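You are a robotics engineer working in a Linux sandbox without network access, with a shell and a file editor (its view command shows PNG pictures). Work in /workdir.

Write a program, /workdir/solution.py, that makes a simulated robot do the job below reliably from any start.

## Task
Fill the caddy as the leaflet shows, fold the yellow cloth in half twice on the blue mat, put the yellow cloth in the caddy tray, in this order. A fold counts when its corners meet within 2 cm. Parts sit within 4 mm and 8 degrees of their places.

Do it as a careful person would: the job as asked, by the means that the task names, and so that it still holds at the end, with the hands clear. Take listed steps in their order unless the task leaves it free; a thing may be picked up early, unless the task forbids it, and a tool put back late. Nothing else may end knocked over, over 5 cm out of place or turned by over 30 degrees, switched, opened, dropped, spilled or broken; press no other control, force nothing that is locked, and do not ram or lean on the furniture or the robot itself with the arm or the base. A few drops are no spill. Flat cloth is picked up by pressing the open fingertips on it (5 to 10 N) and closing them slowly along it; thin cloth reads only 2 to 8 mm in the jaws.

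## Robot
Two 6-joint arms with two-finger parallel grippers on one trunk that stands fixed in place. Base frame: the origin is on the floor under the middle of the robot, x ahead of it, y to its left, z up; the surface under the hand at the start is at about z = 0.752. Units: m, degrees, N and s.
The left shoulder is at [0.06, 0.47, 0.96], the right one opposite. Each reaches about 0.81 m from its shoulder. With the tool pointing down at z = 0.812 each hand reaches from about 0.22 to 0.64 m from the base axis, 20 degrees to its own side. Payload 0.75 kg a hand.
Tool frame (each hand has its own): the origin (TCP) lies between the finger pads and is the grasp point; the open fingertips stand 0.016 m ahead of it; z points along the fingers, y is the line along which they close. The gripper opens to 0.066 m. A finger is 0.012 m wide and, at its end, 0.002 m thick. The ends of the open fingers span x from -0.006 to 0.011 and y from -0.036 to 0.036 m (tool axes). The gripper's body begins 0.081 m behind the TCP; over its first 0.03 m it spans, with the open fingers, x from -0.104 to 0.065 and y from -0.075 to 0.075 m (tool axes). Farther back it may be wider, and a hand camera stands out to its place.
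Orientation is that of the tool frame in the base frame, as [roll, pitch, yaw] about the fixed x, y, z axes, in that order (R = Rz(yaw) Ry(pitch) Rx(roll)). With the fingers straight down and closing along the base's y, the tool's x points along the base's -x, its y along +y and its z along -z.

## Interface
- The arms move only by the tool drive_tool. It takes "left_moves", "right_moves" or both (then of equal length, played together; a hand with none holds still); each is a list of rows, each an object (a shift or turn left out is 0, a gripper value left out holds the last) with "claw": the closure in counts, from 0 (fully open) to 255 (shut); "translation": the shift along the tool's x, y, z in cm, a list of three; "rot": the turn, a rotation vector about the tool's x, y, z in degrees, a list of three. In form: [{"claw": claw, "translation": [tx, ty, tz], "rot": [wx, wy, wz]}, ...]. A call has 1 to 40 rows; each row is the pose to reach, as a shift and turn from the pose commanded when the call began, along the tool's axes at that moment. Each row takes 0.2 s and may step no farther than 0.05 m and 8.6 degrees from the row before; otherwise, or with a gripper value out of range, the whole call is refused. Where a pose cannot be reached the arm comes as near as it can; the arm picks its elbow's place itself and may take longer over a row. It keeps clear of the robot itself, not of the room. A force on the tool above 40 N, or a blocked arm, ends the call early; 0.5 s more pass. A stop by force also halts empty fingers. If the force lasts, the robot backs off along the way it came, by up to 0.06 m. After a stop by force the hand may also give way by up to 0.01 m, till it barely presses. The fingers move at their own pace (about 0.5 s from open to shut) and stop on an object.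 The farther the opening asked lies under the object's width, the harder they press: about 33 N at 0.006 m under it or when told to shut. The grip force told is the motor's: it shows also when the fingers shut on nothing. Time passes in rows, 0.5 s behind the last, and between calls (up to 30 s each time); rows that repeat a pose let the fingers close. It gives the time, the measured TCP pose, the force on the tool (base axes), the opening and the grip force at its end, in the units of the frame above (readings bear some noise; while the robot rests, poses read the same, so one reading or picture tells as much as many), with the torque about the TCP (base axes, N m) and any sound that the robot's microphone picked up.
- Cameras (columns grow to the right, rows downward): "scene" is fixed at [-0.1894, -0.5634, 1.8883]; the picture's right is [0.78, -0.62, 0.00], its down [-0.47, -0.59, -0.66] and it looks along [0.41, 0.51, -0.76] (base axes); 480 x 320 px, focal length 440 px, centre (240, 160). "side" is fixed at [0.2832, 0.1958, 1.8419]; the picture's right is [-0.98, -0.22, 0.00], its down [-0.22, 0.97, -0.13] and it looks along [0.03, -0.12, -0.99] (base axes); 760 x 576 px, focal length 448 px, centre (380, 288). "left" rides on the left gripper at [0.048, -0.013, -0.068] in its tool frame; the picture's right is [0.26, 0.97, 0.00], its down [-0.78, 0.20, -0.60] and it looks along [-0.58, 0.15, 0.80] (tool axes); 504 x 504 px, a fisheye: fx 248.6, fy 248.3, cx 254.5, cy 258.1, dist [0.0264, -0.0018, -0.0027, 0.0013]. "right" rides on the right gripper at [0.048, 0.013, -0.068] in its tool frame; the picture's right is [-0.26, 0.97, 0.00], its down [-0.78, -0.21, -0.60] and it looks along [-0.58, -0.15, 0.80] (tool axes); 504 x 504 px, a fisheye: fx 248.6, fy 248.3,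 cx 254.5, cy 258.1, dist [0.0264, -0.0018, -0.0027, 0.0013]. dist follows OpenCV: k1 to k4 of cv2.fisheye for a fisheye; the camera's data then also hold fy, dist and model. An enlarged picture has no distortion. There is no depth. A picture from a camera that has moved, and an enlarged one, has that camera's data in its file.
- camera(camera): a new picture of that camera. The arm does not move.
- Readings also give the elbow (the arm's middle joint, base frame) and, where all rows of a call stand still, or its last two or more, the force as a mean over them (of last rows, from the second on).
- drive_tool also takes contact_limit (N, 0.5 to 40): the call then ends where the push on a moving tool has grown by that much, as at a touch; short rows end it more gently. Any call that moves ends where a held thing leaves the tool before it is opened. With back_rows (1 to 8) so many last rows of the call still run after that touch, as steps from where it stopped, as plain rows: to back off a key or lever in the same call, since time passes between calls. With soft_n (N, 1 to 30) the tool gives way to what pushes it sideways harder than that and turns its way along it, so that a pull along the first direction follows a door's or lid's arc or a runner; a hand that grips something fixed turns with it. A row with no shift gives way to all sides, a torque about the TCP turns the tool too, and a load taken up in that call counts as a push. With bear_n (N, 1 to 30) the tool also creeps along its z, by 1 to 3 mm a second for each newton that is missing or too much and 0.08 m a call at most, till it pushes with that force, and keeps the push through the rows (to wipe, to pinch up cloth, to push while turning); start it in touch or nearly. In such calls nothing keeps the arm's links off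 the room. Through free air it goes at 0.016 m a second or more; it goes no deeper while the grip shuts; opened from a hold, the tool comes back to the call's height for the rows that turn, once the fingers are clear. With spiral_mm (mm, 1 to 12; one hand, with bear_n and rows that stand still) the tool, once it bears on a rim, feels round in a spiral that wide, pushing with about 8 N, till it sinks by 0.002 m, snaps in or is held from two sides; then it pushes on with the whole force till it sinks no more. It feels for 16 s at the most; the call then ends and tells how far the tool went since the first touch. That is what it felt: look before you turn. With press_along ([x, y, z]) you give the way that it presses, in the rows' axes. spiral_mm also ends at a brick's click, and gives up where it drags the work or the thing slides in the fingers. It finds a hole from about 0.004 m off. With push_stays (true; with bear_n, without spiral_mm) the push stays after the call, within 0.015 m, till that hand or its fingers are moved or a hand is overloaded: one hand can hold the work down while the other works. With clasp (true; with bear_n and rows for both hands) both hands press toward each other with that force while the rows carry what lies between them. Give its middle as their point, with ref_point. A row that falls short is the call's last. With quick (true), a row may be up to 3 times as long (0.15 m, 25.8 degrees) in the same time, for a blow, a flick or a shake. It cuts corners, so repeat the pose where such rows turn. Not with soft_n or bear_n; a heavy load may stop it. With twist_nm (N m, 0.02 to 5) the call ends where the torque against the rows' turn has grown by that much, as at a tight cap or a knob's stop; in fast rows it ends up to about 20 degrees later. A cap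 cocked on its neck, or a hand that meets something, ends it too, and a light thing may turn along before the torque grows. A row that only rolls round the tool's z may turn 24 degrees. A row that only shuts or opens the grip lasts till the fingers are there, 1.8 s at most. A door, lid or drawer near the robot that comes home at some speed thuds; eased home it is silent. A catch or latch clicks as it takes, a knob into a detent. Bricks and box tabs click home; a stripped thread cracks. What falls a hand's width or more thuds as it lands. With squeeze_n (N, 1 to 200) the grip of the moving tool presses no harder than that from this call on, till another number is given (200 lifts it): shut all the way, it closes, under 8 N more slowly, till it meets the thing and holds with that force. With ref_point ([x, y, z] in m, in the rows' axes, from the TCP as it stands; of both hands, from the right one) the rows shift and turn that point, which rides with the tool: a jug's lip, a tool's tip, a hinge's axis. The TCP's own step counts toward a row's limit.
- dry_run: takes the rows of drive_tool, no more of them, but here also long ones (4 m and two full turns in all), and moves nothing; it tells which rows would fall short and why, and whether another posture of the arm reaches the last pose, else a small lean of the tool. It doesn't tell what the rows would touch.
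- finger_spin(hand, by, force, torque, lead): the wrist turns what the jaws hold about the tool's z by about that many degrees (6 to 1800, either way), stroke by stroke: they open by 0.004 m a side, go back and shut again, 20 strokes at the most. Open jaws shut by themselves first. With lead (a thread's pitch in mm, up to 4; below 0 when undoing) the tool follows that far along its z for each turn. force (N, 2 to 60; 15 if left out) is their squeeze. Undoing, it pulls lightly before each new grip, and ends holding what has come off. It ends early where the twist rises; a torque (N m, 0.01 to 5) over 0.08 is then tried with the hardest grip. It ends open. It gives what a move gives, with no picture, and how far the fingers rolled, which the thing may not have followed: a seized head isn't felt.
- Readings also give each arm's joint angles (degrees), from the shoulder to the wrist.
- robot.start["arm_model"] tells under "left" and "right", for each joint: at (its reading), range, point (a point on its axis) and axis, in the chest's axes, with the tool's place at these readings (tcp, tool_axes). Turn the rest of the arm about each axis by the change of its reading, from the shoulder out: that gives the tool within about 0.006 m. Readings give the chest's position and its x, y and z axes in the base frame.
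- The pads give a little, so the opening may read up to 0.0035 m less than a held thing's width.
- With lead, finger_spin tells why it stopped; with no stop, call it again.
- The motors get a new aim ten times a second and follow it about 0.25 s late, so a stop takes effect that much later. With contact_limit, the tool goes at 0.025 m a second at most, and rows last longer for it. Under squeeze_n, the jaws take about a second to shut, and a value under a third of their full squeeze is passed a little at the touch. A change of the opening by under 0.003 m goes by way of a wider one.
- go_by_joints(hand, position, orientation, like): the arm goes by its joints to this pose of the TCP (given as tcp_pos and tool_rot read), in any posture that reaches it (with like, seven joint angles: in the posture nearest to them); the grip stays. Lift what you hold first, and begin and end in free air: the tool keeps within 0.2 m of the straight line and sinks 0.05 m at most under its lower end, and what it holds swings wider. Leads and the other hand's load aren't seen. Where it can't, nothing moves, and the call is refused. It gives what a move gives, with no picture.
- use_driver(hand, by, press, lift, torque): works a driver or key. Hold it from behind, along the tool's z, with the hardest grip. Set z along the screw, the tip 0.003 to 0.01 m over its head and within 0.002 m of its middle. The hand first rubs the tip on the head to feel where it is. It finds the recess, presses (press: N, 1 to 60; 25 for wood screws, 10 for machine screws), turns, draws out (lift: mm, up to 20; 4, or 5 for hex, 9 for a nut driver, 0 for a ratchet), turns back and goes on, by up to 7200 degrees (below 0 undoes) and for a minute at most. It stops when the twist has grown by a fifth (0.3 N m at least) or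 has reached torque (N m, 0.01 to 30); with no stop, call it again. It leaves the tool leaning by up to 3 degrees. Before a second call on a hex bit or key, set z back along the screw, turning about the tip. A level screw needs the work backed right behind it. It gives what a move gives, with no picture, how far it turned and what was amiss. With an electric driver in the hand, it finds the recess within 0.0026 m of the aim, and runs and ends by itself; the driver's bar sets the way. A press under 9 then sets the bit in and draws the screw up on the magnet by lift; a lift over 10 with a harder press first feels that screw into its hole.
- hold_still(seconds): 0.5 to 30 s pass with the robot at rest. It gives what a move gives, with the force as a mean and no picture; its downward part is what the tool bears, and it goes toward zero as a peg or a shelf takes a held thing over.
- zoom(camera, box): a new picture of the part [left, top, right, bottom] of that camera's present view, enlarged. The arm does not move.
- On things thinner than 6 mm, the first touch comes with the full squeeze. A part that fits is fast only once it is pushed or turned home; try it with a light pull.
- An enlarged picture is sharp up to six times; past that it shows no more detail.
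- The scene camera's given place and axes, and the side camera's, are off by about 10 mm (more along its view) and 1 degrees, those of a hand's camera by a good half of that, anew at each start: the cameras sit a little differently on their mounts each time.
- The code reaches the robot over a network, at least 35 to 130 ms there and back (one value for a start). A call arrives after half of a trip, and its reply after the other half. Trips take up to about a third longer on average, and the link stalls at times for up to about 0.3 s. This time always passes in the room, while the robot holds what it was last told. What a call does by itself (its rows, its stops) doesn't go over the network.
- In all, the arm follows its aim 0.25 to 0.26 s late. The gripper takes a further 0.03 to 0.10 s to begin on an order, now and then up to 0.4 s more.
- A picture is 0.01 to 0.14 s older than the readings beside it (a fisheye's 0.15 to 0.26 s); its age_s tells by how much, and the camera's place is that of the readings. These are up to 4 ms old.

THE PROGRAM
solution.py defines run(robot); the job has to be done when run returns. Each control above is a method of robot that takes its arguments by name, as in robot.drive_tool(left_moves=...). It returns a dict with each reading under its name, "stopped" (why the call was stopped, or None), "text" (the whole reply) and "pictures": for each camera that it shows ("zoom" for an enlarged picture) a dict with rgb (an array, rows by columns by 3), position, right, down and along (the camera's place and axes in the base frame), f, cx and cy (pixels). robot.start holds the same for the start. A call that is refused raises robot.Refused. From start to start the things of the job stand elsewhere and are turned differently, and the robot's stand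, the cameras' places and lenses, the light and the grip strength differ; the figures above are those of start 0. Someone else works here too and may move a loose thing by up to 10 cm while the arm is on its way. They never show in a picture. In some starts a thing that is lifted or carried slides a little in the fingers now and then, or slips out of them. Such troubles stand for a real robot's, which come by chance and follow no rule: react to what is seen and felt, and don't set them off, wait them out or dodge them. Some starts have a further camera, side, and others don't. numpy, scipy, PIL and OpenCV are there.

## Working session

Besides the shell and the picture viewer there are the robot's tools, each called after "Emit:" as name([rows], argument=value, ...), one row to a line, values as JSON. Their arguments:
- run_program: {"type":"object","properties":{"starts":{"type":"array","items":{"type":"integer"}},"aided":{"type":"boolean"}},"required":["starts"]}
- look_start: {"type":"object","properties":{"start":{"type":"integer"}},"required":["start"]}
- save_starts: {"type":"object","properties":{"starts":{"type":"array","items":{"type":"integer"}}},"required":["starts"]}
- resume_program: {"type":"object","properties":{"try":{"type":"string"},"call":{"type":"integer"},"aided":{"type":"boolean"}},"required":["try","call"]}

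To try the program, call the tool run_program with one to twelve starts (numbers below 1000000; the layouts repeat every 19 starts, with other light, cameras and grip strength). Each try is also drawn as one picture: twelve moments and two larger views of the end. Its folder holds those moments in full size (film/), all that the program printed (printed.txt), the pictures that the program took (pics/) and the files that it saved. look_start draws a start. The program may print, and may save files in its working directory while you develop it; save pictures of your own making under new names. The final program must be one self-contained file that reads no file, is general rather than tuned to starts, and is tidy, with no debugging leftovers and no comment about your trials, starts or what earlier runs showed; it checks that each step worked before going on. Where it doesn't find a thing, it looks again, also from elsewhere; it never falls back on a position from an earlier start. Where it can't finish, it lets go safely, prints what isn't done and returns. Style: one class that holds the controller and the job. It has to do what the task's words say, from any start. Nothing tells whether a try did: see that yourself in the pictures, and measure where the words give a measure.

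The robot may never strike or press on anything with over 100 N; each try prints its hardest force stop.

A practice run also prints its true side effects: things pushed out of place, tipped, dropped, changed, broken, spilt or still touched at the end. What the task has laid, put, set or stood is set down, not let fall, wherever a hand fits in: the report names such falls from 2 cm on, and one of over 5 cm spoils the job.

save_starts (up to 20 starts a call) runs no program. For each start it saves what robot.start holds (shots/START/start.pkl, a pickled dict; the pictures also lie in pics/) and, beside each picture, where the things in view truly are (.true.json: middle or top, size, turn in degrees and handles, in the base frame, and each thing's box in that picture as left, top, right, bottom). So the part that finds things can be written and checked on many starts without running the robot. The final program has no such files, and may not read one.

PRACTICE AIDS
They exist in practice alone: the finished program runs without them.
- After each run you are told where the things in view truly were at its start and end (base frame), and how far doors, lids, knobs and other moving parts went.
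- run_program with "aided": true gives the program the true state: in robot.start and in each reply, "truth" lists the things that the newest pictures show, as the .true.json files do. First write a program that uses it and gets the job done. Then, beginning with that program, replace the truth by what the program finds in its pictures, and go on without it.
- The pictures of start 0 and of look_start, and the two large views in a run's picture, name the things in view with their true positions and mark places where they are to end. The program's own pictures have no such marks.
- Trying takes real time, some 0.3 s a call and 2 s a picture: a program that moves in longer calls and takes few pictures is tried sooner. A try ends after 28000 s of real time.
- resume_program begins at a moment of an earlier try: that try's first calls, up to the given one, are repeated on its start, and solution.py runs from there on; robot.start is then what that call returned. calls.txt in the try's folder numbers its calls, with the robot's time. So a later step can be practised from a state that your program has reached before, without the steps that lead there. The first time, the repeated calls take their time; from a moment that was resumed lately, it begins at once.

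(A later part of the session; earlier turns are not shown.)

```bash
cd /workdir; cat src/a_head.py src/d_arm.py src/e_setup.py
```

```text
"""Fill the cleaning caddy, fold the yellow cloth twice on the mat and put it in the tray.

All positions are in the mat's frame: the origin lies under the middle of the mat, x points away
from the robot, y to its left and z is the height above the floor. The hand cameras see the mat's
edges, and from them each arm learns how its true pose differs from its readings.
"""
from contextlib import suppress
from types import SimpleNamespace

import cv2
import numpy as np
from scipy import ndimage
from scipy.optimize import least_squares
from scipy.spatial.transform import Rotation

HANDS = ("left", "right")
SIDE = {"left": 1, "right": -1}
JOINTS = [0, 1, 3, 4, 5, 6]
UP = np.array([0.0, 0.0, 1.0])

TABLE_TOP, MAT_TOP, MAT_HALF, MAT_ROUND = 0.750, 0.752, 0.184, 0.0155
CLOTH_SIDE, SEEN_SIDE, CORNER_SPAN, LEAST_SPAN, FOLD_Y = 0.29, 0.284, 0.272, 0.227, 0.015
LAYER, GRIP_GAP = 0.002, 0.0005
FULL_GAP, TIP_AHEAD, TIP_CORNER = 0.066, 0.016, 0.0058
WRIST_BEHIND, WRIST_REACH, ARM_LENGTH, ELBOW_OFFSET = 0.2, 0.575, 0.606, 0.197

# The middle of a hand camera's free view, in the tool's axes.
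SIGHT = np.array([-0.2, 0.0, 1.0])

# Stiffness of each joint in N m per radian, and half the band in which it sticks.
STIFFNESS = np.array([43, 265, 227, 10.4, 37, 10.4])
FRICTION = np.radians([0.22, 0.62, 0.38, 0.10, 0.08, 0.22])

# Prior of an arm's pose error: joint zeros, base shift and tilt, tool shift and tilt, outward shift.
ERROR_MEAN = np.r_[np.zeros(8), -0.002, np.zeros(4), -0.002, 0, 0, -0.0023]
ERROR_SPREAD = np.r_[np.radians([3, 0.3, 0.7, 2.2, 1.3, 2.2]), 0.025, 0.025, 0.003, np.radians([0.3, 0.3]),
                     0.002, 0.002, 0.0012, np.radians([0.4, 0.4]), 0.0008]


class CaddyJob:
    """The controller of the two arms and the job that it does with them."""

    def __init__(self, robot):
        self.robot = robot
        self.now = robot.start
        self.to_mat = (np.eye(3), np.zeros(3))
        self.arm = {hand: self.new_arm(hand) for hand in HANDS}
        self.seen, self.placed, self.caddy, self.grasp = {}, [], None, None
        self.heap, self.cloth_at = np.zeros((0, 3)), np.array([0.05, 0.3])
        self.take(robot.start)

    # Arm model

    def new_arm(self, hand):
        model, chest = self.now["arm_model"][hand], np.array(self.now["chest position"])
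        position, axes = self.reading(hand)
        camera = self.now["pictures"][hand]
        eye = axes.T @ (camera["position"] - position)
        angles = np.radians(model["at"])[JOINTS]
        return SimpleNamespace(
            zero=angles, axes=unit(np.array(model["axis"])[JOINTS]),
            points=np.array(model["point"])[JOINTS] + chest, tcp=np.array(model["tcp"]) + chest,
            frame=Rotation.from_matrix(np.transpose(model["tool_axes"])).as_matrix(),
            limits=np.radians(model["range"])[JOINTS], q=angles, slack=np.zeros(6),
            error=ERROR_MEAN.copy(), doubt=np.diag(ERROR_SPREAD ** 2),
            view=camera, gain=np.float32(1), eye_read=eye, eye=eye, eye_axes=axes.T @ self.camera_axes(camera))

    @staticmethod
    def camera_axes(picture):
        return Rotation.from_matrix(np.stack([picture[k] for k in ("right", "down", "along")], 1)).as_matrix()

    def reading(self, hand):
        axes = Rotation.from_euler("xyz", self.now[hand + "_tool_rot"], degrees=True).as_matrix()
        return np.array(self.now[hand + "_tcp_pos"]), axes

    def forward(self, hand, q):
        """Tool position, axes and Jacobian in the base frame, as the motors would read them."""
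        arm = self.arm[hand]
        turn, shift = np.eye(3), np.zeros(3)
        axes, points = np.zeros((6, 3)), np.zeros((6, 3))
        for k in range(6):
            axes[k], points[k] = turn @ arm.axes[k], turn @ arm.points[k] + shift
            step = rot(axes[k] * (q[k] - arm.zero[k]))
            turn, shift = step @ turn, step @ (shift - points[k]) + points[k]
        position = turn @ arm.tcp + shift
        return position, turn @ arm.frame, np.r_[np.cross(axes, position - points).T, axes.T]

    def expected(self, hand, q):
        """Pose without errors in the mat's frame, its Jacobian, and how the error terms move it."""
        position, axes, jacobian = self.forward(hand, q)
        turn, shift = self.to_mat
        lever, axes, none = turn @ (position - self.arm[hand].points[1]), turn @ axes, np.zeros((3, 3))
        jacobian = np.r_[turn @ jacobian[:3], turn @ jacobian[3:]]
        terms = np.c_[jacobian, np.r_[np.eye(3), none], np.r_[np.cross(np.eye(3), lever).T, np.eye(3)][:, :2],
                      np.r_[axes, none], np.r_[none, axes][:, :2],
                      np.r_[unit((lever - WRIST_BEHIND * axes[:, 2])[:2]), np.zeros(4)]]
        return turn @ position + shift, axes, jacobian, terms

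    def true_pose(self, hand, q):
        position, axes, jacobian, terms = self.expected(hand, q)
        twist = terms @ self.arm[hand].error
        return position + twist[:3], rot(twist[3:]) @ axes, jacobian

    def pose(self, hand):
        """Best knowledge of where the tool truly is."""
        return self.true_pose(hand, self.arm[hand].q)[:2]

    @staticmethod
    def solve(model, position, axes, q):
        """Joint angles at which a model takes a pose, and by how much it misses."""
        for _ in range(25):
            here, held, jacobian = model(q)
            miss = np.r_[position - here, turn_of(axes @ held.T)]
            if np.abs(miss).max() < 3e-5:
                break
            q = q + np.clip(np.linalg.solve(jacobian.T @ jacobian + 1e-5 * np.eye(6), jacobian.T @ miss), -0.4, 0.4)
        return q, np.abs(miss).max()

    def shoulder(self, hand):
        return self.to_mat[0] @ self.arm[hand].points[1] + self.to_mat[1] + self.arm[hand].error[6:9]

    def outward(self, hand, point):
        """Heading from the shoulder to a point."""
        return heading(point[:2] - self.shoulder(hand)[:2])

    def reach(self, hand, point):
        """Level distance from the shoulder to a point."""
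        return np.linalg.norm(point[:2] - self.shoulder(hand)[:2])

    def lean(self, hand, point, toward=None, most=60):
        """The least tilt towards a heading with which the tool reaches a point, or None."""
        toward = self.outward(hand, point) if toward is None else toward
        for tilt in range(0, most + 1):
            if np.linalg.norm(point - WRIST_BEHIND * frame(toward, tilt)[:, 2] - self.shoulder(hand)) < WRIST_REACH:
                return tilt
        return None

    def note(self, hand, position, axes, guess):
        """Follow a new reading of the tool's pose."""
        self.arm[hand].q = self.solve(lambda q: self.forward(hand, q), position, axes, guess)[0]

    def take(self, reply):
        self.now = reply
        for hand in HANDS:
            self.note(hand, *self.reading(hand), np.radians(reply[hand + "_joint angles"])[JOINTS])

    def gap(self, hand):
        return self.now[hand + "_finger_gap"]

    # Motion

    def aim(self, hand, q, slack):
        """The pose to command so that the joints come to rest at q against sag and friction."""
        position, axes, _ = self.forward(hand, q)
        stretch = np.linalg.norm((position - 0.12 * axes[:, 2] - self.arm[hand].points[1])[:2]) - 0.45
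        sag = np.radians([0, -1.1 - 3.5 * stretch, -0.3, 0, -0.2, 0])
        return self.forward(hand, q + sag + slack)[:2]

    def joint_path(self, hand, poses, q=None):
        """Joint angles for each of a row of true poses."""
        arm = self.arm[hand]
        path = [arm.q if q is None else q]
        for position, axes in poses:
            q, miss = self.solve(lambda angles: self.true_pose(hand, angles), position, axes, path[-1])
            if miss > 0.002 or (q < arm.limits[:, 0] + 0.02).any() or (q > arm.limits[:, 1] - 0.02).any():
                raise RuntimeError(f"the {hand} hand cannot reach {np.round(position, 3)}")
            path.append(q)
        return path[1:]

    def spaced(self, paths, pace):
        """Poses along straight lines through the hands' way points, one per row, eased at the ends."""
        points = {hand: [self.pose(hand)] + list(path) for hand, path in paths.items()}
        costs = np.max([[max(np.linalg.norm(b[0] - a[0]) / pace,
                             np.degrees(np.linalg.norm(turn_of(b[1] @ a[1].T))) / min(6.5, 220 * pace), 1e-6)
                         for a, b in zip(path, path[1:])] for path in points.values()], 0)
        weights = np.ones(int(costs.sum()) + 2)
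        weights[[0, -1]] = 0.5
        marks = np.interp(np.cumsum(weights) / weights.sum() * costs.sum(), np.r_[0, np.cumsum(costs)],
                          np.arange(len(costs) + 1))
        result = {hand: [] for hand in paths}
        for hand, path in points.items():
            for mark in marks:
                k = min(int(mark), len(costs) - 1)
                (a, first), (b, second), share = path[k], path[k + 1], mark - k
                result[hand].append((a + share * (b - a), rot(share * turn_of(second @ first.T)) @ first))
        return result

    def drive(self, paths, gaps=None, pushes=None, **options):
        """One call through rows of joint angles, openings and downward pushes; tells if it ran to its end."""
        plans, moves = {}, {}
        for hand, path in paths.items():
            arm = self.arm[hand]
            origin, axes = self.aim(hand, arm.q, arm.slack)
            slack, rows = np.clip(arm.slack, -FRICTION, FRICTION), []
            for k, (before, q) in enumerate(zip([arm.q] + path, path)):
                slack = np.clip(slack + 8 * (q - before), -FRICTION, FRICTION)
                push = 0 if pushes is None else pushes[k]
                load = (push if np.ndim(push) else -push * UP) @ self.forward(hand, q)[2][:3] / STIFFNESS
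                position, turned = self.aim(hand, q, slack + load)
                rows.append({"translation": (100 * axes.T @ (position - origin)).tolist(),
                             "rot": np.degrees(turn_of(axes.T @ turned)).tolist()})
                if gaps is not None:
                    rows[-1]["claw"] = claw(gaps[k])
            plans[hand], moves[hand + "_moves"] = (arm.q, path[-1], slack + load), rows
        self.take(self.robot.drive_tool(**moves, **options))
        short = self.now["stopped"] or any(np.linalg.norm(self.true_pose(hand, path[-1])[0] - self.pose(hand)[0]) > 0.03
                                           for hand, path in paths.items())
        for hand, (before, goal, slack) in plans.items():
            arm = self.arm[hand]
            sliding = np.abs(arm.q - before) > np.radians(0.15)
            if short:
                arm.slack = np.clip(slack, -FRICTION, FRICTION)
            elif pushes is not None:
                arm.slack = goal + slack - arm.q
            else:
                arm.slack = np.where(sliding, slack, np.clip(goal + slack - arm.q, -FRICTION, FRICTION))
        return not short

    def play(self, paths, rest=0, gap=None, **options):
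        """Drive through joint paths of any length, then rest for some rows."""
        paths = {hand: path + path[-1:] * rest for hand, path in paths.items()}
        return all(self.drive({hand: path[first:first + 40] for hand, path in paths.items()},
                              None if gap is None else [gap] * 40, **options)
                   for first in range(0, len(next(iter(paths.values()))), 40))

    def follow(self, paths, pace=0.035, **options):
        """Move one or both hands straight through way points; pace is the length of a row."""
        return self.play({hand: self.joint_path(hand, poses) for hand, poses in self.spaced(paths, pace).items()},
                         **options)

    def posture(self, hand, position, axes):
        """Joint angles for a pose with the forearm unrolled, the wrist bent up or down as needed."""
        wrist = position - WRIST_BEHIND * axes[:, 2] - self.shoulder(hand)
        span = min(np.linalg.norm(wrist), 0.6)
        rise, bend = np.arcsin(wrist[2] / np.linalg.norm(wrist)), np.arccos(span / ARM_LENGTH)
        pitch = np.arctan2(axes[2, 2], axes[:2, 2] @ unit(wrist[:2]))
        guess = np.array([np.radians(heading(wrist)) * self.arm[hand].axes[0, 2],
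                          np.pi / 2 - ELBOW_OFFSET - rise - bend, 2 * bend + ELBOW_OFFSET, 0, rise - bend - pitch, 0])
        return self.joint_path(hand, [(position, axes)], guess)[0]

    def move(self, hand, position, axes=None, **options):
        return self.follow({hand: [(position, self.pose(hand)[1] if axes is None else axes)]}, **options)

    def settle(self, goals, within=0.001, tries=3):
        """Correct what friction has left between the hands and their goals."""
        for _ in range(tries):
            off = {hand: [goal] for hand, goal in goals.items()
                   if np.linalg.norm(self.pose(hand)[0] - goal[0]) > within
                   or np.linalg.norm(turn_of(self.pose(hand)[1] @ goal[1].T)) > 10 * within}
            if not off:
                return
            self.follow(off, pace=0.01, rest=1)

    def jaws(self, hands, gap, rows=1, **options):
        """Take the fingers to an opening over so many rows, with the arms still."""
        moves = {hand + "_moves": [{"claw": claw(g)} for g in np.linspace(self.gap(hand), gap, rows + 1)[1:]]
                 for hand in hands}
        self.take(self.robot.drive_tool(**moves, **options))

    # Seeing

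    def snap(self, camera, box=None):
        if box is None:
            picture = dict(self.robot.camera(camera=camera)["pictures"][camera])
        else:
            picture = dict(self.robot.zoom(camera=camera, box=[int(round(b)) for b in box])["pictures"]["zoom"])
        picture.update(image=cv2.GaussianBlur(picture["rgb"].astype(np.float32), (0, 0), 0.8), camera=camera,
                       eye=np.array(picture["position"]), axes=self.camera_axes(picture))
        if camera in HANDS:
            arm = self.arm[camera]
            axes = picture["axes"] @ arm.eye_axes.T
            self.note(camera, picture["eye"] - axes @ arm.eye_read, axes, arm.q)
            picture["image"] *= arm.gain
            picture.update(gap=self.gap(camera), labels=colour_labels(picture["image"]))
            self.place_eye(picture, *self.pose(camera))
        return picture

    def place_eye(self, picture, position, axes):
        arm = self.arm[picture["camera"]]
        picture.update(eye=position + axes @ arm.eye, axes=axes @ arm.eye_axes, tool=(position, axes))

    def look(self, hand, box=None):
        """A picture from a hand whose pose has been corrected by the mat's edges in it."""
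        picture = self.snap(hand, box)
        self.learn_pose(picture)
        return picture

    def learn_pose(self, picture):
        """Kalman update of an arm's pose error from the mat's edges."""
        hand, edge = picture["camera"], mat_edge(picture["image"])
        arm = self.arm[hand]
        picture["edge_fit"] = 0.0
        if len(edge) < 60:
            return
        edge = edge[::len(edge) // 250 + 1]
        position, axes, _, terms = self.expected(hand, arm.q)
        prior = terms @ arm.error
        spread = terms @ arm.doubt @ terms.T + np.diag([3e-4] * 3 + [1e-3] * 3) ** 2
        root = np.linalg.cholesky(spread)
        seen = rays(picture, edge) @ picture["axes"]

        def misfit(x):
            twist = prior + root @ x
            self.place_eye(picture, position + twist[:3], rot(twist[3:]) @ axes)
            way = seen @ picture["axes"].T
            steep = np.maximum(-way[:, 2], 0.05)
            reach = (picture["eye"][2] - MAT_TOP) / steep
            off = box_distance(picture["eye"][:2] + way[:, :2] * reach[:, None], MAT_HALF, MAT_ROUND)
            return off / reach * np.sqrt(steep) * 250

        x, weight = np.zeros(6), np.sqrt(12 / len(edge)) / 0.15
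        for scale in (30, 8, 2, 0.6):
            def residuals(y):
                off = misfit(y)
                return np.r_[weight * np.sign(off) * scale * np.sqrt(np.log1p((off / scale) ** 2)), y]
            fit = least_squares(residuals, x, method="lm", max_nfev=120)
            x = fit.x
        picture["edge_fit"] = np.mean(np.abs(misfit(x)) < 0.8)
        picture["surprise"] = np.linalg.norm(x)
        if picture["edge_fit"] < 0.6 or picture["surprise"] > 9:
            picture["edge_fit"] = 0.0
            misfit(np.zeros(6))
            return
        gain = arm.doubt @ terms.T @ np.linalg.inv(spread)
        left_over = root @ np.linalg.inv(fit.jac.T @ fit.jac) @ root.T
        arm.error = arm.error + gain @ root @ x
        arm.doubt = arm.doubt - gain @ (spread - left_over) @ gain.T

    def learn_eye(self, hand):
        """Find the hand camera's true place from the two fingertips as seen against the mat."""
        arm = self.arm[hand]
        picture = self.snap(hand, [105, 100, 405, 400])
        image = picture["image"]
        red, _, blue = np.moveaxis(image * MAT_COLOUR / np.median(image[mat_mask(image)], 0), -1, 0)
        dark = opened((blue < 69) & (blue - red < 22) & (red - blue < 8))
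        rows, columns = np.nonzero(sum(blobs(dark, 4000), np.zeros(dark.shape)))
        way = rays(picture, np.c_[columns, rows]) @ picture["tool"][1]
        slope = way[:, :2] / way[:, 2:]
        ahead = np.array([TIP_CORNER, 0, TIP_AHEAD]) - arm.eye_read
        across = slope[:, 1] - ahead[1] / ahead[2]
        tips = []
        for side in (-1, 1):
            near = slope[(side * across > 0) & (slope[:, 0] < -0.15)]
            if not len(near):
                return False
            tips.append(near[np.argmax(near[:, 0] - side * near[:, 1])])
        depth = (self.gap(hand) + 0.0002) / (tips[1][1] - tips[0][1])
        eye = np.array([TIP_CORNER, 0, TIP_AHEAD]) - depth * np.r_[np.mean(tips, 0), 1]
        if np.linalg.norm(eye - arm.eye_read) > 0.035 or abs(tips[1][0] - tips[0][0]) > 0.04:
            return False
        arm.eye = eye
        return True

    # Getting ready

    def locate_mat(self, picture):
        """Put the origin at the middle of the mat, roughly, as a picture shows it."""
        mask = mat_mask(picture["image"])
        if mask.sum() < 600:
            return False
        xy = on_plane(picture, outline(mask)[0], MAT_TOP)
        middle, size, angle = cv2.minAreaRect(xy.astype(np.float32))
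        if min(size) < 1.4 * MAT_HALF or max(size) > 2.7 * MAT_HALF:
            return False
        turn = rot(-UP * np.radians(wrap(angle, 90)))
        self.to_mat = (turn @ self.to_mat[0], turn @ (self.to_mat[1] - at(middle, 0)))
        return True

    def park_pose(self, hand):
        return at(self.shoulder(hand)[:2] + [0.3, -0.08 * SIDE[hand]], 1.03), frame(-15 * SIDE[hand])

    def park(self, *hands):
        """Take hands up and back to their own sides."""
        lifted = {hand: self.within_reach(hand, raised(self.pose(hand), max(0.93 - self.pose(hand)[0][2], 0))) for hand in hands}
        with suppress(RuntimeError):
            if self.follow({hand: [lifted[hand], self.park_pose(hand)] for hand in hands}):
                return
        for hand in hands:
            with suppress(RuntimeError):
                self.move(hand, *lifted[hand])
            start, goal = self.arm[hand].q, self.posture(hand, *self.park_pose(hand))
            self.play({hand: list(np.linspace(start, goal, int(np.abs(goal - start).sum() / 0.07) + 2))})

    def get_ready(self):
        """Find the mat and calibrate both hands over it."""
        self.park(*HANDS)
        fixed = [name for name in ("side", "scene") if name in self.robot.start["pictures"]]
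        if not any(self.locate_mat(self.snap(name)) for name in fixed):
            for hand in HANDS:
                self.move(hand, at(self.shoulder(hand)[:2] + [0.33, -0.33 * SIDE[hand]], 1.06), frame(), rest=2)
                found = self.locate_mat(self.snap(hand))
                self.park(hand)
                if found:
                    break
            else:
                raise RuntimeError("the blue mat was not found")
        for hand in ("right", "left"):
            side = SIDE[hand]
            for x, y, z, yaw in ((-0.09, -0.04, 0.93, 0), (-0.06, 0, 0.91, -20), (-0.1, 0.03, 0.92, -40)):
                spot = np.array([x, y if hand == "right" else y + 0.06, z])
                self.move(hand, spot, frame(side * yaw, self.lean(hand, spot), self.outward(hand, spot)), rest=2)
                if self.learn_eye(hand):
                    break
            else:
                raise RuntimeError(f"the {hand} fingertips were not found in the hand's camera")
            image = self.look(hand)["image"]
            self.arm[hand].gain = MAT_COLOUR / np.median(image[mat_mask(image)], 0)
            if hand == "right":
                self.park(hand)
```

```bash
cd /workdir; cat src/h_spread.py src/z_run.py; cat dev/e33.py; cat dev/cl4.py; cat dev/dbg.py
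```

```text
    # Spreading the cloth

    def find_cloth(self, height=0.38):
        """A picture of the whole cloth from above, and its outline."""
        for spot in (self.cloth_at, (-0.02, 0.12), (0.02, 0.3), (-0.03, -0.25), (-0.1, 0.05)):
            self.cloth_at = np.array(spot)
            for _ in range(3):
                hand = HANDS[int(self.cloth_at[1] < -0.04)]
                self.make_room(hand)
                picture = self.look_at(hand, self.cloth_at, height, 0)
                rim = cloth_outline(picture)
                if not len(rim):
                    break
                self.cloth_at, before = (rim.min(0) + rim.max(0)) / 2, self.cloth_at
                if np.linalg.norm(self.cloth_at - before) < 0.07:
                    return picture, rim
        raise RuntimeError("the yellow cloth was not found")

    def take_tip(self, hand, xy, away, yaw=None, beside=0.0):
        """Look closely at a tip of the cloth that points some way and scoop it up, or the edge beside it; gives the tip, or None."""
        yaw = self.outward(hand, xy) if yaw is None else yaw
        for inside in (0.024, 0.028, 0.032):
            picture = self.look_at(hand, xy, 0.17, yaw)
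            if np.linalg.norm(cloth_outline(picture) - xy, axis=1).min(initial=1) > 0.04:
                xy = tip_near(picture, xy, away, 0.15).xy
                picture = self.look_at(hand, xy, 0.17, yaw)
            tip = tip_near(picture, xy, away, 0.045)
            xy = tip.xy
            if beside:
                tip = tip_near(picture, xy - beside * away, along(heading(away) - 80), 0.8 * beside)
            if self.scoop(hand, tip.xy, tip.inward, yaw, inside):
                tip.tab = inside - 0.012
                return tip
        return None

    def draw_out(self, xy, away, goal):
        """Draw a tip of the cloth low over the table to a goal with the left hand, which pulls the edges behind it straight."""
        self.make_room("left")
        if not self.take_tip("left", xy, away, -60):
            raise RuntimeError("a tip of the cloth could not be taken")
        start, end = self.tip("left"), at(goal, MAT_TOP + 0.01)
        inward = 55 if goal[1] < 0.05 else -30
        self.carry({"left": [(start + share * (end - start) + height * UP, inward - 90) for share, height in (
            (0.15, 0.045), (0.8, 0.045), (1, 0))]}, pace=0.025, rest=1)
        self.release({"left": -0.015 * along(inward)})
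        self.cloth_at = goal + 0.2 * along(inward)

    def near_right(self):
        """A place on the mat where both hands can take a corner."""
        return self.shoulder("right")[:2] + [0.275, 0.49]

    def take_any_tip(self, picture, rim, attempt):
        """Take the cloth into the left hand by a tip that is sharp and near, another one at each attempt."""
        tips = []
        for away in along(np.arange(0, 360, 30)).T:
            tip = tip_near(picture, rim[np.argmax(rim @ away)], away, 0.01)
            reach = self.reach("left", tip.xy)
            if reach < 0.63 and all(np.linalg.norm(tip.xy - other[1]) > 0.03 for other in tips):
                tips.append((tip.angle / 180 + 15 * max(reach - 0.55, 0), tip.xy, -tip.inward))
        tips.sort(key=lambda tip: tip[0])
        return any(self.take_tip("left", *tips[(attempt + k) % len(tips)][1:]) for k in range(min(len(tips), 2)))

    def fetch(self, picture, rim, attempt):
        """Pinch the cloth where it lies with the nearer hand and lay it on the near side of the mat."""
        spots = rim.mean(0) + disc(0.12, 0.015)
        spots = spots[on_cloth(picture, spots[:, None] + disc(0.025, 0.0125)).all(1)]
        hand = HANDS[int(rim[:, 1].mean() < 0)]
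        self.make_room(hand)
        for xy in sorted(spots, key=lambda spot: self.reach(hand, spot))[attempt % 3::3][:6]:
            yaw = self.outward(hand, xy)
            if self.scoop(hand, xy - 0.015 * along(yaw + 90), along(yaw + 90), yaw, 0.035):
                self.carry({hand: [(at(xy, 1.12), yaw), ((-0.08, -0.08, 1.12), yaw), ((-0.08, 0, 0.9), yaw),
                                   ((-0.08, 0.08, 0.79), yaw)]})
                self.cloth_at, self.poor_rounds = np.array([-0.08, 0.02]), 2
                return self.release({hand: 0})

    def span(self):
        return np.linalg.norm(self.tip("left") - self.tip("right"))

    @staticmethod
    def pair(y, span, *stations):
        """Way points for both hands side by side; a station is their x, their z and how far they are turned inward."""
        return {hand: [((x, y + SIDE[hand] * span / 2, z), -SIDE[hand] * turn) for x, z, turn in stations] for hand in HANDS}

    def hanging_length(self):
        """How far the cloth hangs down from the left hand, as the right one sees it."""
        self.move("right", np.array([-0.17, -0.36, 0.92]), frame(70, 20), rest=2, gap=FULL_GAP)
        picture, top = self.snap("right"), self.tip("left")
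        parts = blobs(cloth_mask(picture["image"]), 200)
        if not parts:
            raise RuntimeError("the cloth does not hang from the left hand")
        way = rays(picture, outline(parts[0])[0])
        reach = way[:, :2] @ (top - picture["eye"])[:2] / (way[:, :2] ** 2).sum(1)
        return np.clip(top[2] - (picture["eye"][2] + reach * way[:, 2]).min(), 0.15, 0.4)

    def stretch(self, y, most):
        """Lift the cloth with both hands and part them to a span, or until it is taut; gives their span."""
        lifted = {hand: [(self.tip(hand) + 0.08 * UP, -SIDE[hand] * 90 if self.span() > 0.25 else self.yaw(hand))] for hand in HANDS}
        for span in np.maximum(most - np.array([0.045, 0.02, 0]), LEAST_SPAN):
            ways = self.pair(y, span, (-0.12, 1.07, 90))
            self.carry({hand: lifted.pop(hand, []) + way for hand, way in ways.items()}, rest=1)
            if span - self.span() > 0.012:
                return max(self.span() - 0.005, LEAST_SPAN)
        return span

    def trail(self, y, span, drop, end):
        """Draw the cloth that hangs from both hands onto the mat, away from the robot."""
        x, z = -0.2, MAT_TOP + drop
        self.cloth_at = np.array([-0.05, y])
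        self.carry(self.pair(y, span, (x, 1.07, 90), (x, z + 0.008, 90)), rest=2)
        self.carry(self.pair(y, span, (x + 0.07, z - 0.03, 90), (x + 0.16, z - 0.1, 90), (end, 0.84, 90)), pace=0.025, rest=1)

    def lay_down(self, y, span):
        """Lower the held edge behind the part that lies on the mat, and let go of it."""
        self.carry(self.pair(y, span, (0.02, 0.775, 90)))
        self.release(dict.fromkeys(HANDS, 0))

    def spread(self, picture, rim, attempt):
        """Take the cloth hand over hand by its lowest corners; gives the places of two neighbouring ones, or None."""
        self.make_room("left")
        if not self.take_any_tip(picture, rim, attempt):
            return self.fetch(picture, rim, attempt)
        start, way = self.shoulder("right")[:2] + [0.29, 0.37], along(72)
        self.carry({"left": [(self.tip("left") + 0.25 * UP, -30), (at(start, 1.2), -30)]}, rest=1)
        drop = self.hanging_length()
        self.cloth_at = start + 0.2 * way
        self.carry({"left": [(at(start + ahead * way, MAT_TOP + height), -30) for ahead, height in (
            (0, drop + 0.012), (0.09, drop - 0.03), (0.19, drop - 0.1), (drop + 0.04, 0.03))]}, pace=0.025)
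        if drop < 0.28:
            return self.release({"left": 0})
        # Held by two opposite corners, the cloth would hang with the other two on top of each other.
        by_corner = drop > 0.37
        xy = tip_near(self.look_at("right", start + 0.07 * way, 0.27), start, -way, 0.25).xy
        if not self.take_tip("right", xy, -way, beside=0.055 * by_corner):
            raise RuntimeError("the cloth's lowest corner could not be taken")
        span = drop - 0.025 - 0.035 * by_corner
        y = max(FOLD_Y, span / 2 - 0.115)
        span = self.stretch(y, span)
        self.trail(y, span, 0.24, 0.06)
        self.lay_down(y, span)
        rim = self.find_cloth()[1]
        goal = self.near_right() if by_corner else np.array([-0.15, 0.13])
        self.draw_out(rim[np.argmin(rim[:, 0])], along(180), goal)
        rim = self.find_cloth()[1]
        return [rim[np.argmax(rim @ along(way))] for way in ((105, -135) if by_corner else (150, -100))]

    # The whole job

    def work(self):
        """Do the steps in their order, end with the hands clear, and print what is not done."""
        steps = [("getting ready", self.get_ready), ("filling the caddy", self.fill_caddy),
                 ("folding the cloth and putting it in the tray", self.fold_and_stow)]
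        while steps:
            try:
                steps[0][1]()
            except (RuntimeError, self.robot.Refused) as trouble:
                print(f"{trouble}; not done: {', '.join(name for name, _ in steps)}")
                break
            del steps[0]
        with suppress(RuntimeError, self.robot.Refused):
            self.put_cloth_down()


def run(robot):
    CaddyJob(robot).work()

import re
def print(*a): say('ERR',*[str(x)[:200] for x in a])
CaddyJob.attempts=24;CaddyJob.step={1:0.002,2:0.0054,4:0.009};CaddyJob.slip=0;CaddyJob.slips=[];CaddyJob.order=None;CaddyJob.neat=0.023;CaddyJob.force={2:10,4:5}
traced('scoop',lambda j,r,h,xy,u,*a:(r,mm(xy).round().tolist(),round(heading(u)),'tilt',int(np.degrees(np.arccos(-j.pose(h)[1][2,2]))),j.gap(h),j.now[h+'_gripper_force'],'slip',mm(j.slips).round().astype(int).tolist(),a[1:]))
traced('stretch',lambda j,r,*a:(int(mm(r)),int(mm(j.span()))));traced('hanging_length',lambda j,r,*a:int(mm(r)))
traced('fold_once',lambda j,r,*a:(r,[(mm(t.xy).round().astype(int).tolist(),int(t.angle)) for t in j.trailing[1]],'held',[int(t.angle) for t in j.trailing[0]],[round(float(flaw(t)),1) for t in j.trailing]))
traced('folded',lambda j,r,*a:(r is not None,mm(j.measured[0]).round().tolist(),float(mm(j.measured[1]))))
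traced('fetch');traced('holds_both_layers');traced('even_corner',lambda j,r,*a:int(mm(min(r,0.999))));traced('stroke',lambda j,r,h,c,u,s,l:mm(s).round().astype(int).tolist())
def rel(j,tag,fresh=False):
    if fresh and j.truth: C=np.array(j.truth['yellow cloth']['own_corners'])-j.origin()
    elif fresh: return
    else: C=cl(j,tag=tag)
    if j.order is None or C is None: return
    C=C[j.order];f=lambda v:'(%d,%d,%d)'%tuple(mm(v).round())
    if abs(C[0,1]-C[3,1])>0.15: say('REL',tag,'L',f(C[1]-C[0]),'R',f(C[2]-C[3]))
    else: say('REL',tag,*[f(c-C[0]) for c in C[1:]],'max',int(mm(np.linalg.norm(C[:,None]-C,axis=-1).max())))
    return C
def after(name,fn):
    base=getattr(Dbg,name)
    def f(j,*a,**k):
        r=base(j,*a,**k);fn(j,tag=name);return r
    setattr(Dbg,name,f)
for n in('draw_out','spread','fold_once','put_cloth_down'): after(n,cl)
for n in('fold_again','stow'): after(n,rel)
_lo=Dbg.lay_on
def lo(j,*a):
    C=cl(j,tag='_lay')
    if C is not None:
        k=np.argsort(C[:,2]);b=k[:2][np.argsort(-C[k[:2],1])];t=k[2:][np.argsort(-C[k[2:],1])];j.order=[b[0],t[0],t[1],b[1]]
    _lo(j,*a)
Dbg.lay_on=lo
def peek(j,tag):
    j.close_up('right',j.tip('right'),0.085);say('%6.1f peek %s -> 0 p%d'%(j.now['time_s'],tag,len(j.pics)-1))
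_re=Dbg.release
def re_(j,*a,**k):
    if traceback.extract_stack()[-2].name in('fold_again','stow'): peek(j,'end');rel(j,'_held',True)
    _re(j,*a,**k)
Dbg.release=re_
_ll=Dbg.look_at_layers
def ll(j,hand,corner,outs,layers):
    r=_ll(j,hand,corner,outs,layers);n=len(j.pics)-1;tag='one' if layers==2 else 'raw';j.pics[n]['corners']=rel(j,tag,True)
    say('%6.1f shots %s -> 0 p%d'%(j.now['time_s'],tag,n));say('SEEN',hand[0],mm(outs@(r[0]-r[1])).round().astype(int).tolist(),int(mm(r[2])));return r
Dbg.look_at_layers=ll
_fo=Dbg.folded
def fo(j,rim,folds):
    j.close_up(j.pics[-1]['camera'],at(rim.mean(0),MAT_TOP),0.2/folds+0.01);say('%6.1f peek whole%d -> 0 p%d'%(j.now['time_s'],folds,len(j.pics)-1))
    return _fo(j,rim,folds)
Dbg.folded=fo
STARTS=[190,192,195,198,200,201,203,204,205,206,207,208]
def variants(j):
    m=re.search(r'start(\d+)',os.getcwd());n=int(m.group(1));k=STARTS.index(n) if n in STARTS else n%12
    b=[0.029,0.035][k%2];j.grips=[(0.053,b),(0.046,b+0.003),(0.04,b+0.006)];j.force={2:[7,12][k//2%2],4:[5,8][k//3%2]};j.step={1:0.002,2:[0.004,0.0055,0.007][k//4],4:0.009};j.inset=[0.015,0.024][(k+k//2)%2];j.stow_bite=[0.026,0.034][k//6]
    say('VARIANT',n,os.getcwd(),'two',b,j.force[2],j.step[2],'four',j.stow_bite,j.force[4],'inset',j.inset)
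def experiment(j):
    if not j.placed:
        j.get_ready();j.fill_caddy();j.park(*HANDS);j.checkpoint('filled');j.dump();os.rename('log.pkl','items.pkl');del j.pics[:]
    variants(j);cl(j,tag='start');j.fold_and_stow();j.park(*HANDS);rel(j,'end')
    if j.now['time_s']-j.t0<330:
        j.fetch(*j.find_cloth(),0);j.fold_and_stow();rel(j,'end')
_fc=Dbg.find_cloth
def fc(j,*a):
    j.t0=getattr(j,'t0',j.now['time_s'])
    if j.now['time_s']-j.t0>(760 if a and a[0]<0.35 else 600): raise TimeoutError
    return _fc(j,*a)
Dbg.find_cloth=fc
def cl(j,c=(0.0,0.06),half=0.28,tag='',keep=False):
    j.top(c,half)
    if not keep: j.pics.pop()
    if not j.truth: return
    c=j.truth['yellow cloth'];C=np.array(c['own_corners'])-j.origin();D=np.linalg.norm(C[:,None]-C,axis=-1)
    say('  cloth',tag,mm(C).round().astype(int).tolist(),'d',mm(D[np.triu_indices(4,1)]).round().astype(int).tolist(),c['lies_open'],c['top_z']);return C


import pickle, os, time, traceback
np.set_printoptions(precision=4, suppress=True, linewidth=200)
OUT = open('out.txt', 'w')
def say(*a): OUT.write(' '.join(map(str, a)) + '\n'); OUT.flush()
def mm(v): return np.round(np.asarray(v) * 1000, 1)
class Dbg(CaddyJob):
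    n = 0; pics = []; truth = None
    def snap(self, camera, box=None):
        p = super().snap(camera, box)
        p['q'] = self.arm[camera].q.copy() if camera in HANDS else None
        p['n'] = len(self.pics); p['t'] = self.now['time_s']; self.pics.append(p)
        return p
    def take(self, reply):
        super().take(reply)
        if reply.get('truth'): self.truth = {**(self.truth or {}), **{t['name']: t for t in reply['truth']}}
        if reply.get('stopped'): say('   stopped', reply['time_s'], reply['stopped'][:90])
    def drive(self, paths, *a, **o):
        ok = super().drive(paths, *a, **o)
        for h, P in paths.items():
            miss = np.linalg.norm(self.true_pose(h, P[-1])[0] - self.pose(h)[0])
            if ok and miss > 0.03: say('   MISS', h, mm(miss), self.now['text'][:160].replace('\n', ' '))
        return ok
    def learn_pose(self, p):
        a = self.pose(p['camera']); super().learn_pose(p); b = self.pose(p['camera'])
        if p['edge_fit'] < 0.8 or np.linalg.norm(b[0] - a[0]) > 0.003: say('   look', p['n'], p['camera'], 'fit %.2f sur %.1f' % (p['edge_fit'], p.get('surprise', 0)), 'd', mm(b[0] - a[0]), np.degrees(turn_of(b[1] @ a[1].T)).round(2))
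    def origin(self): return at(self.truth['blue mat']['top'], 0)
    def show(self, h, tag=''):
        r = self.now; say(tag, 't', r['time_s'], h, mm(self.pose(h)[0]), 'F', r[h + '_force'], 'gap', r[h + '_finger_gap'], r[h + '_gripper_force'])
    def top(self, c=(0, 0), half=0.27, cam='side', z=0.76):
        cam = cam if cam in self.fixed else 'scene'; p = self.fixed[cam]; P = at(c, z); P = self.to_mat[0].T @ (P - self.to_mat[1])
        d = P - p['position']; z = d @ p['along']; u = p['f'] * (d @ p['right']) / z + p['cx']; v = p['f'] * (d @ p['down']) / z + p['cy']; k = p['f'] * half / z
        H, W = p['rgb'].shape[:2]
        return self.snap(cam, [max(0, u - k), max(0, v - k), min(W, u + k), min(H, v + k)])
    def checkpoint(self, name):
        self.take(self.robot.hold_still(seconds=0.5))
        d = {k: v for k, v in self.__dict__.items() if k not in ('robot', 'now')}
        d.pop('last_fit', 0); pickle.dump(d, open(f'ck_{name}.pkl', 'wb')); say('CHECKPOINT', name, self.now['time_s'])
    @classmethod
    def begin(cls, robot, ck=None):
        if robot.start['time_s'] > 0:
            import glob
            for f in sorted(glob.glob('/workdir/runs/*/out.txt')):
                for l in open(f):
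                    w = l.split()
                    if w[:1] == ['CHECKPOINT'] and abs(float(w[2]) - robot.start['time_s']) < 0.051:
                        g = os.path.dirname(f) + f'/ck_{w[1]}.pkl'; d = pickle.load(open(g, 'rb')); k = cls.__new__(cls); k.__dict__.update(d)
                        if all(np.abs(d['arm'][h].q - np.radians(robot.start[h + '_joint angles'])[JOINTS]).max() < 0.01 for h in HANDS): ck = g
            say('FROM', ck)
        if ck is None:
            j = cls(robot); j.fixed = {k: v for k, v in robot.start['pictures'].items() if k not in HANDS}; return j
        j = cls.__new__(cls); j.__dict__.update(pickle.load(open(ck, 'rb'))); j.robot = robot; j.take(robot.start)
        j.placed = [i for i in ITEMS if i.name in [o.name for o in j.placed]]
        for h in HANDS:
            if not hasattr(j.arm[h], 'view'): j.arm[h].view = dict(rgb=np.zeros((504, 504, 3), np.uint8), f=248.6, fy=248.3, cx=254.5, cy=258.1, dist=[0.0264, -0.0018, -0.0027, 0.0013], model='fisheye')
        return j
    def dump(self):
        pickle.dump(dict(pics=[{k: v for k, v in p.items() if k not in ('image', 'labels', 'known')} for p in self.pics], arm=self.arm, to_mat=self.to_mat, truth=self.truth), open('log.pkl', 'wb'))
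def run(robot):
    j = None
    try: j = Dbg.begin(robot, globals().get('CK')); experiment(j)
    except Exception: say(traceback.format_exc()[-1800:])
    try: j.dump()
    except Exception: say(traceback.format_exc()[-600:])
NAMES=dict(zip([i.name for i in ITEMS],['screen mist bottle','dusting brush','swab box','lens pen','dropper bottle']))
def traced(name,fmt=None):
    base=getattr(CaddyJob,name)
    def f(self,*a,**k):
        r=base(self,*a,**k);say('%6.1f'%self.now['time_s'],name,*[getattr(x,'name',x) for x in a if isinstance(x,(str,SimpleNamespace))],'->',fmt(self,r,*a) if fmt else r,'p%d'%(len(self.pics)-1));return r
    setattr(Dbg,name,f)
def true_of(j,item):
    t=(j.truth or {}).get(NAMES[item.name]);return None if t is None else np.array(t['centre'])-j.origin()
def f_grasp(j,r,h,item):
    if r is None: return 'LOST gap %.4f'%j.gap(h)
    p=r;pose=p['known'][0][1];sc=j.last_fit[1][0] if j.last_fit[0] is p else -1;p['fit']=(item.name,pose);t=true_of(j,item)
    return 'sc %.2f gap %.1f foot %s tilt %s'%(sc,j.gap(h)*1000,mm(j.grasp[0]),np.degrees(j.grasp[1][:2,2]).round(1))+('' if t is None else ' err %s T%s'%(mm(pose[0]+pose[1][:,2]*item.height/2-t),j.truth[NAMES[item.name]]['tilt']))
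Dbg.last_fit=(None,)
traced('in_socket');traced('next_step',lambda j,r,it:(r[0],r[1] and mm(r[1][0]).round().tolist(),'from',mm(j.seen[it.name][0]).round().tolist(),'up' if is_upright(j.seen[it.name]) else 'LYING'))
traced('enter_socket',lambda j,r,it:(r,mm(getattr(j,'seat_miss',0)).tolist()))
traced('check_grasp',f_grasp)
traced('pick',lambda j,r,h,it,g:(r,mm(j.pose(h)[0]).round().tolist(),round(heading(j.pose(h)[1][:,1])-90),mm(j.grasp[0]).tolist() if r else None,j.gap(h)))
for n in('survey',): traced(n)
traced('insert',lambda j,r,it:(r,round(float(getattr(j,'caddy_score',0)),2),mm(j.socket(it)[0]).tolist()))
traced('locate_caddy',lambda j,r:(mm(j.caddy[0]).tolist(),round(heading(j.caddy[1][:,0]),2)))
traced('let_go',lambda j,r,h,it:mm(compose(j.at_release,j.had)[0]).tolist() if j.had else None);traced('items_in_place',lambda j,r:len(r));traced('give_up_item')
_lg=Dbg.let_go
def lg(j,h,*a): j.at_release=j.pose(h);j.had=j.grasp;return _lg(j,h,*a)
Dbg.let_go=lg
```

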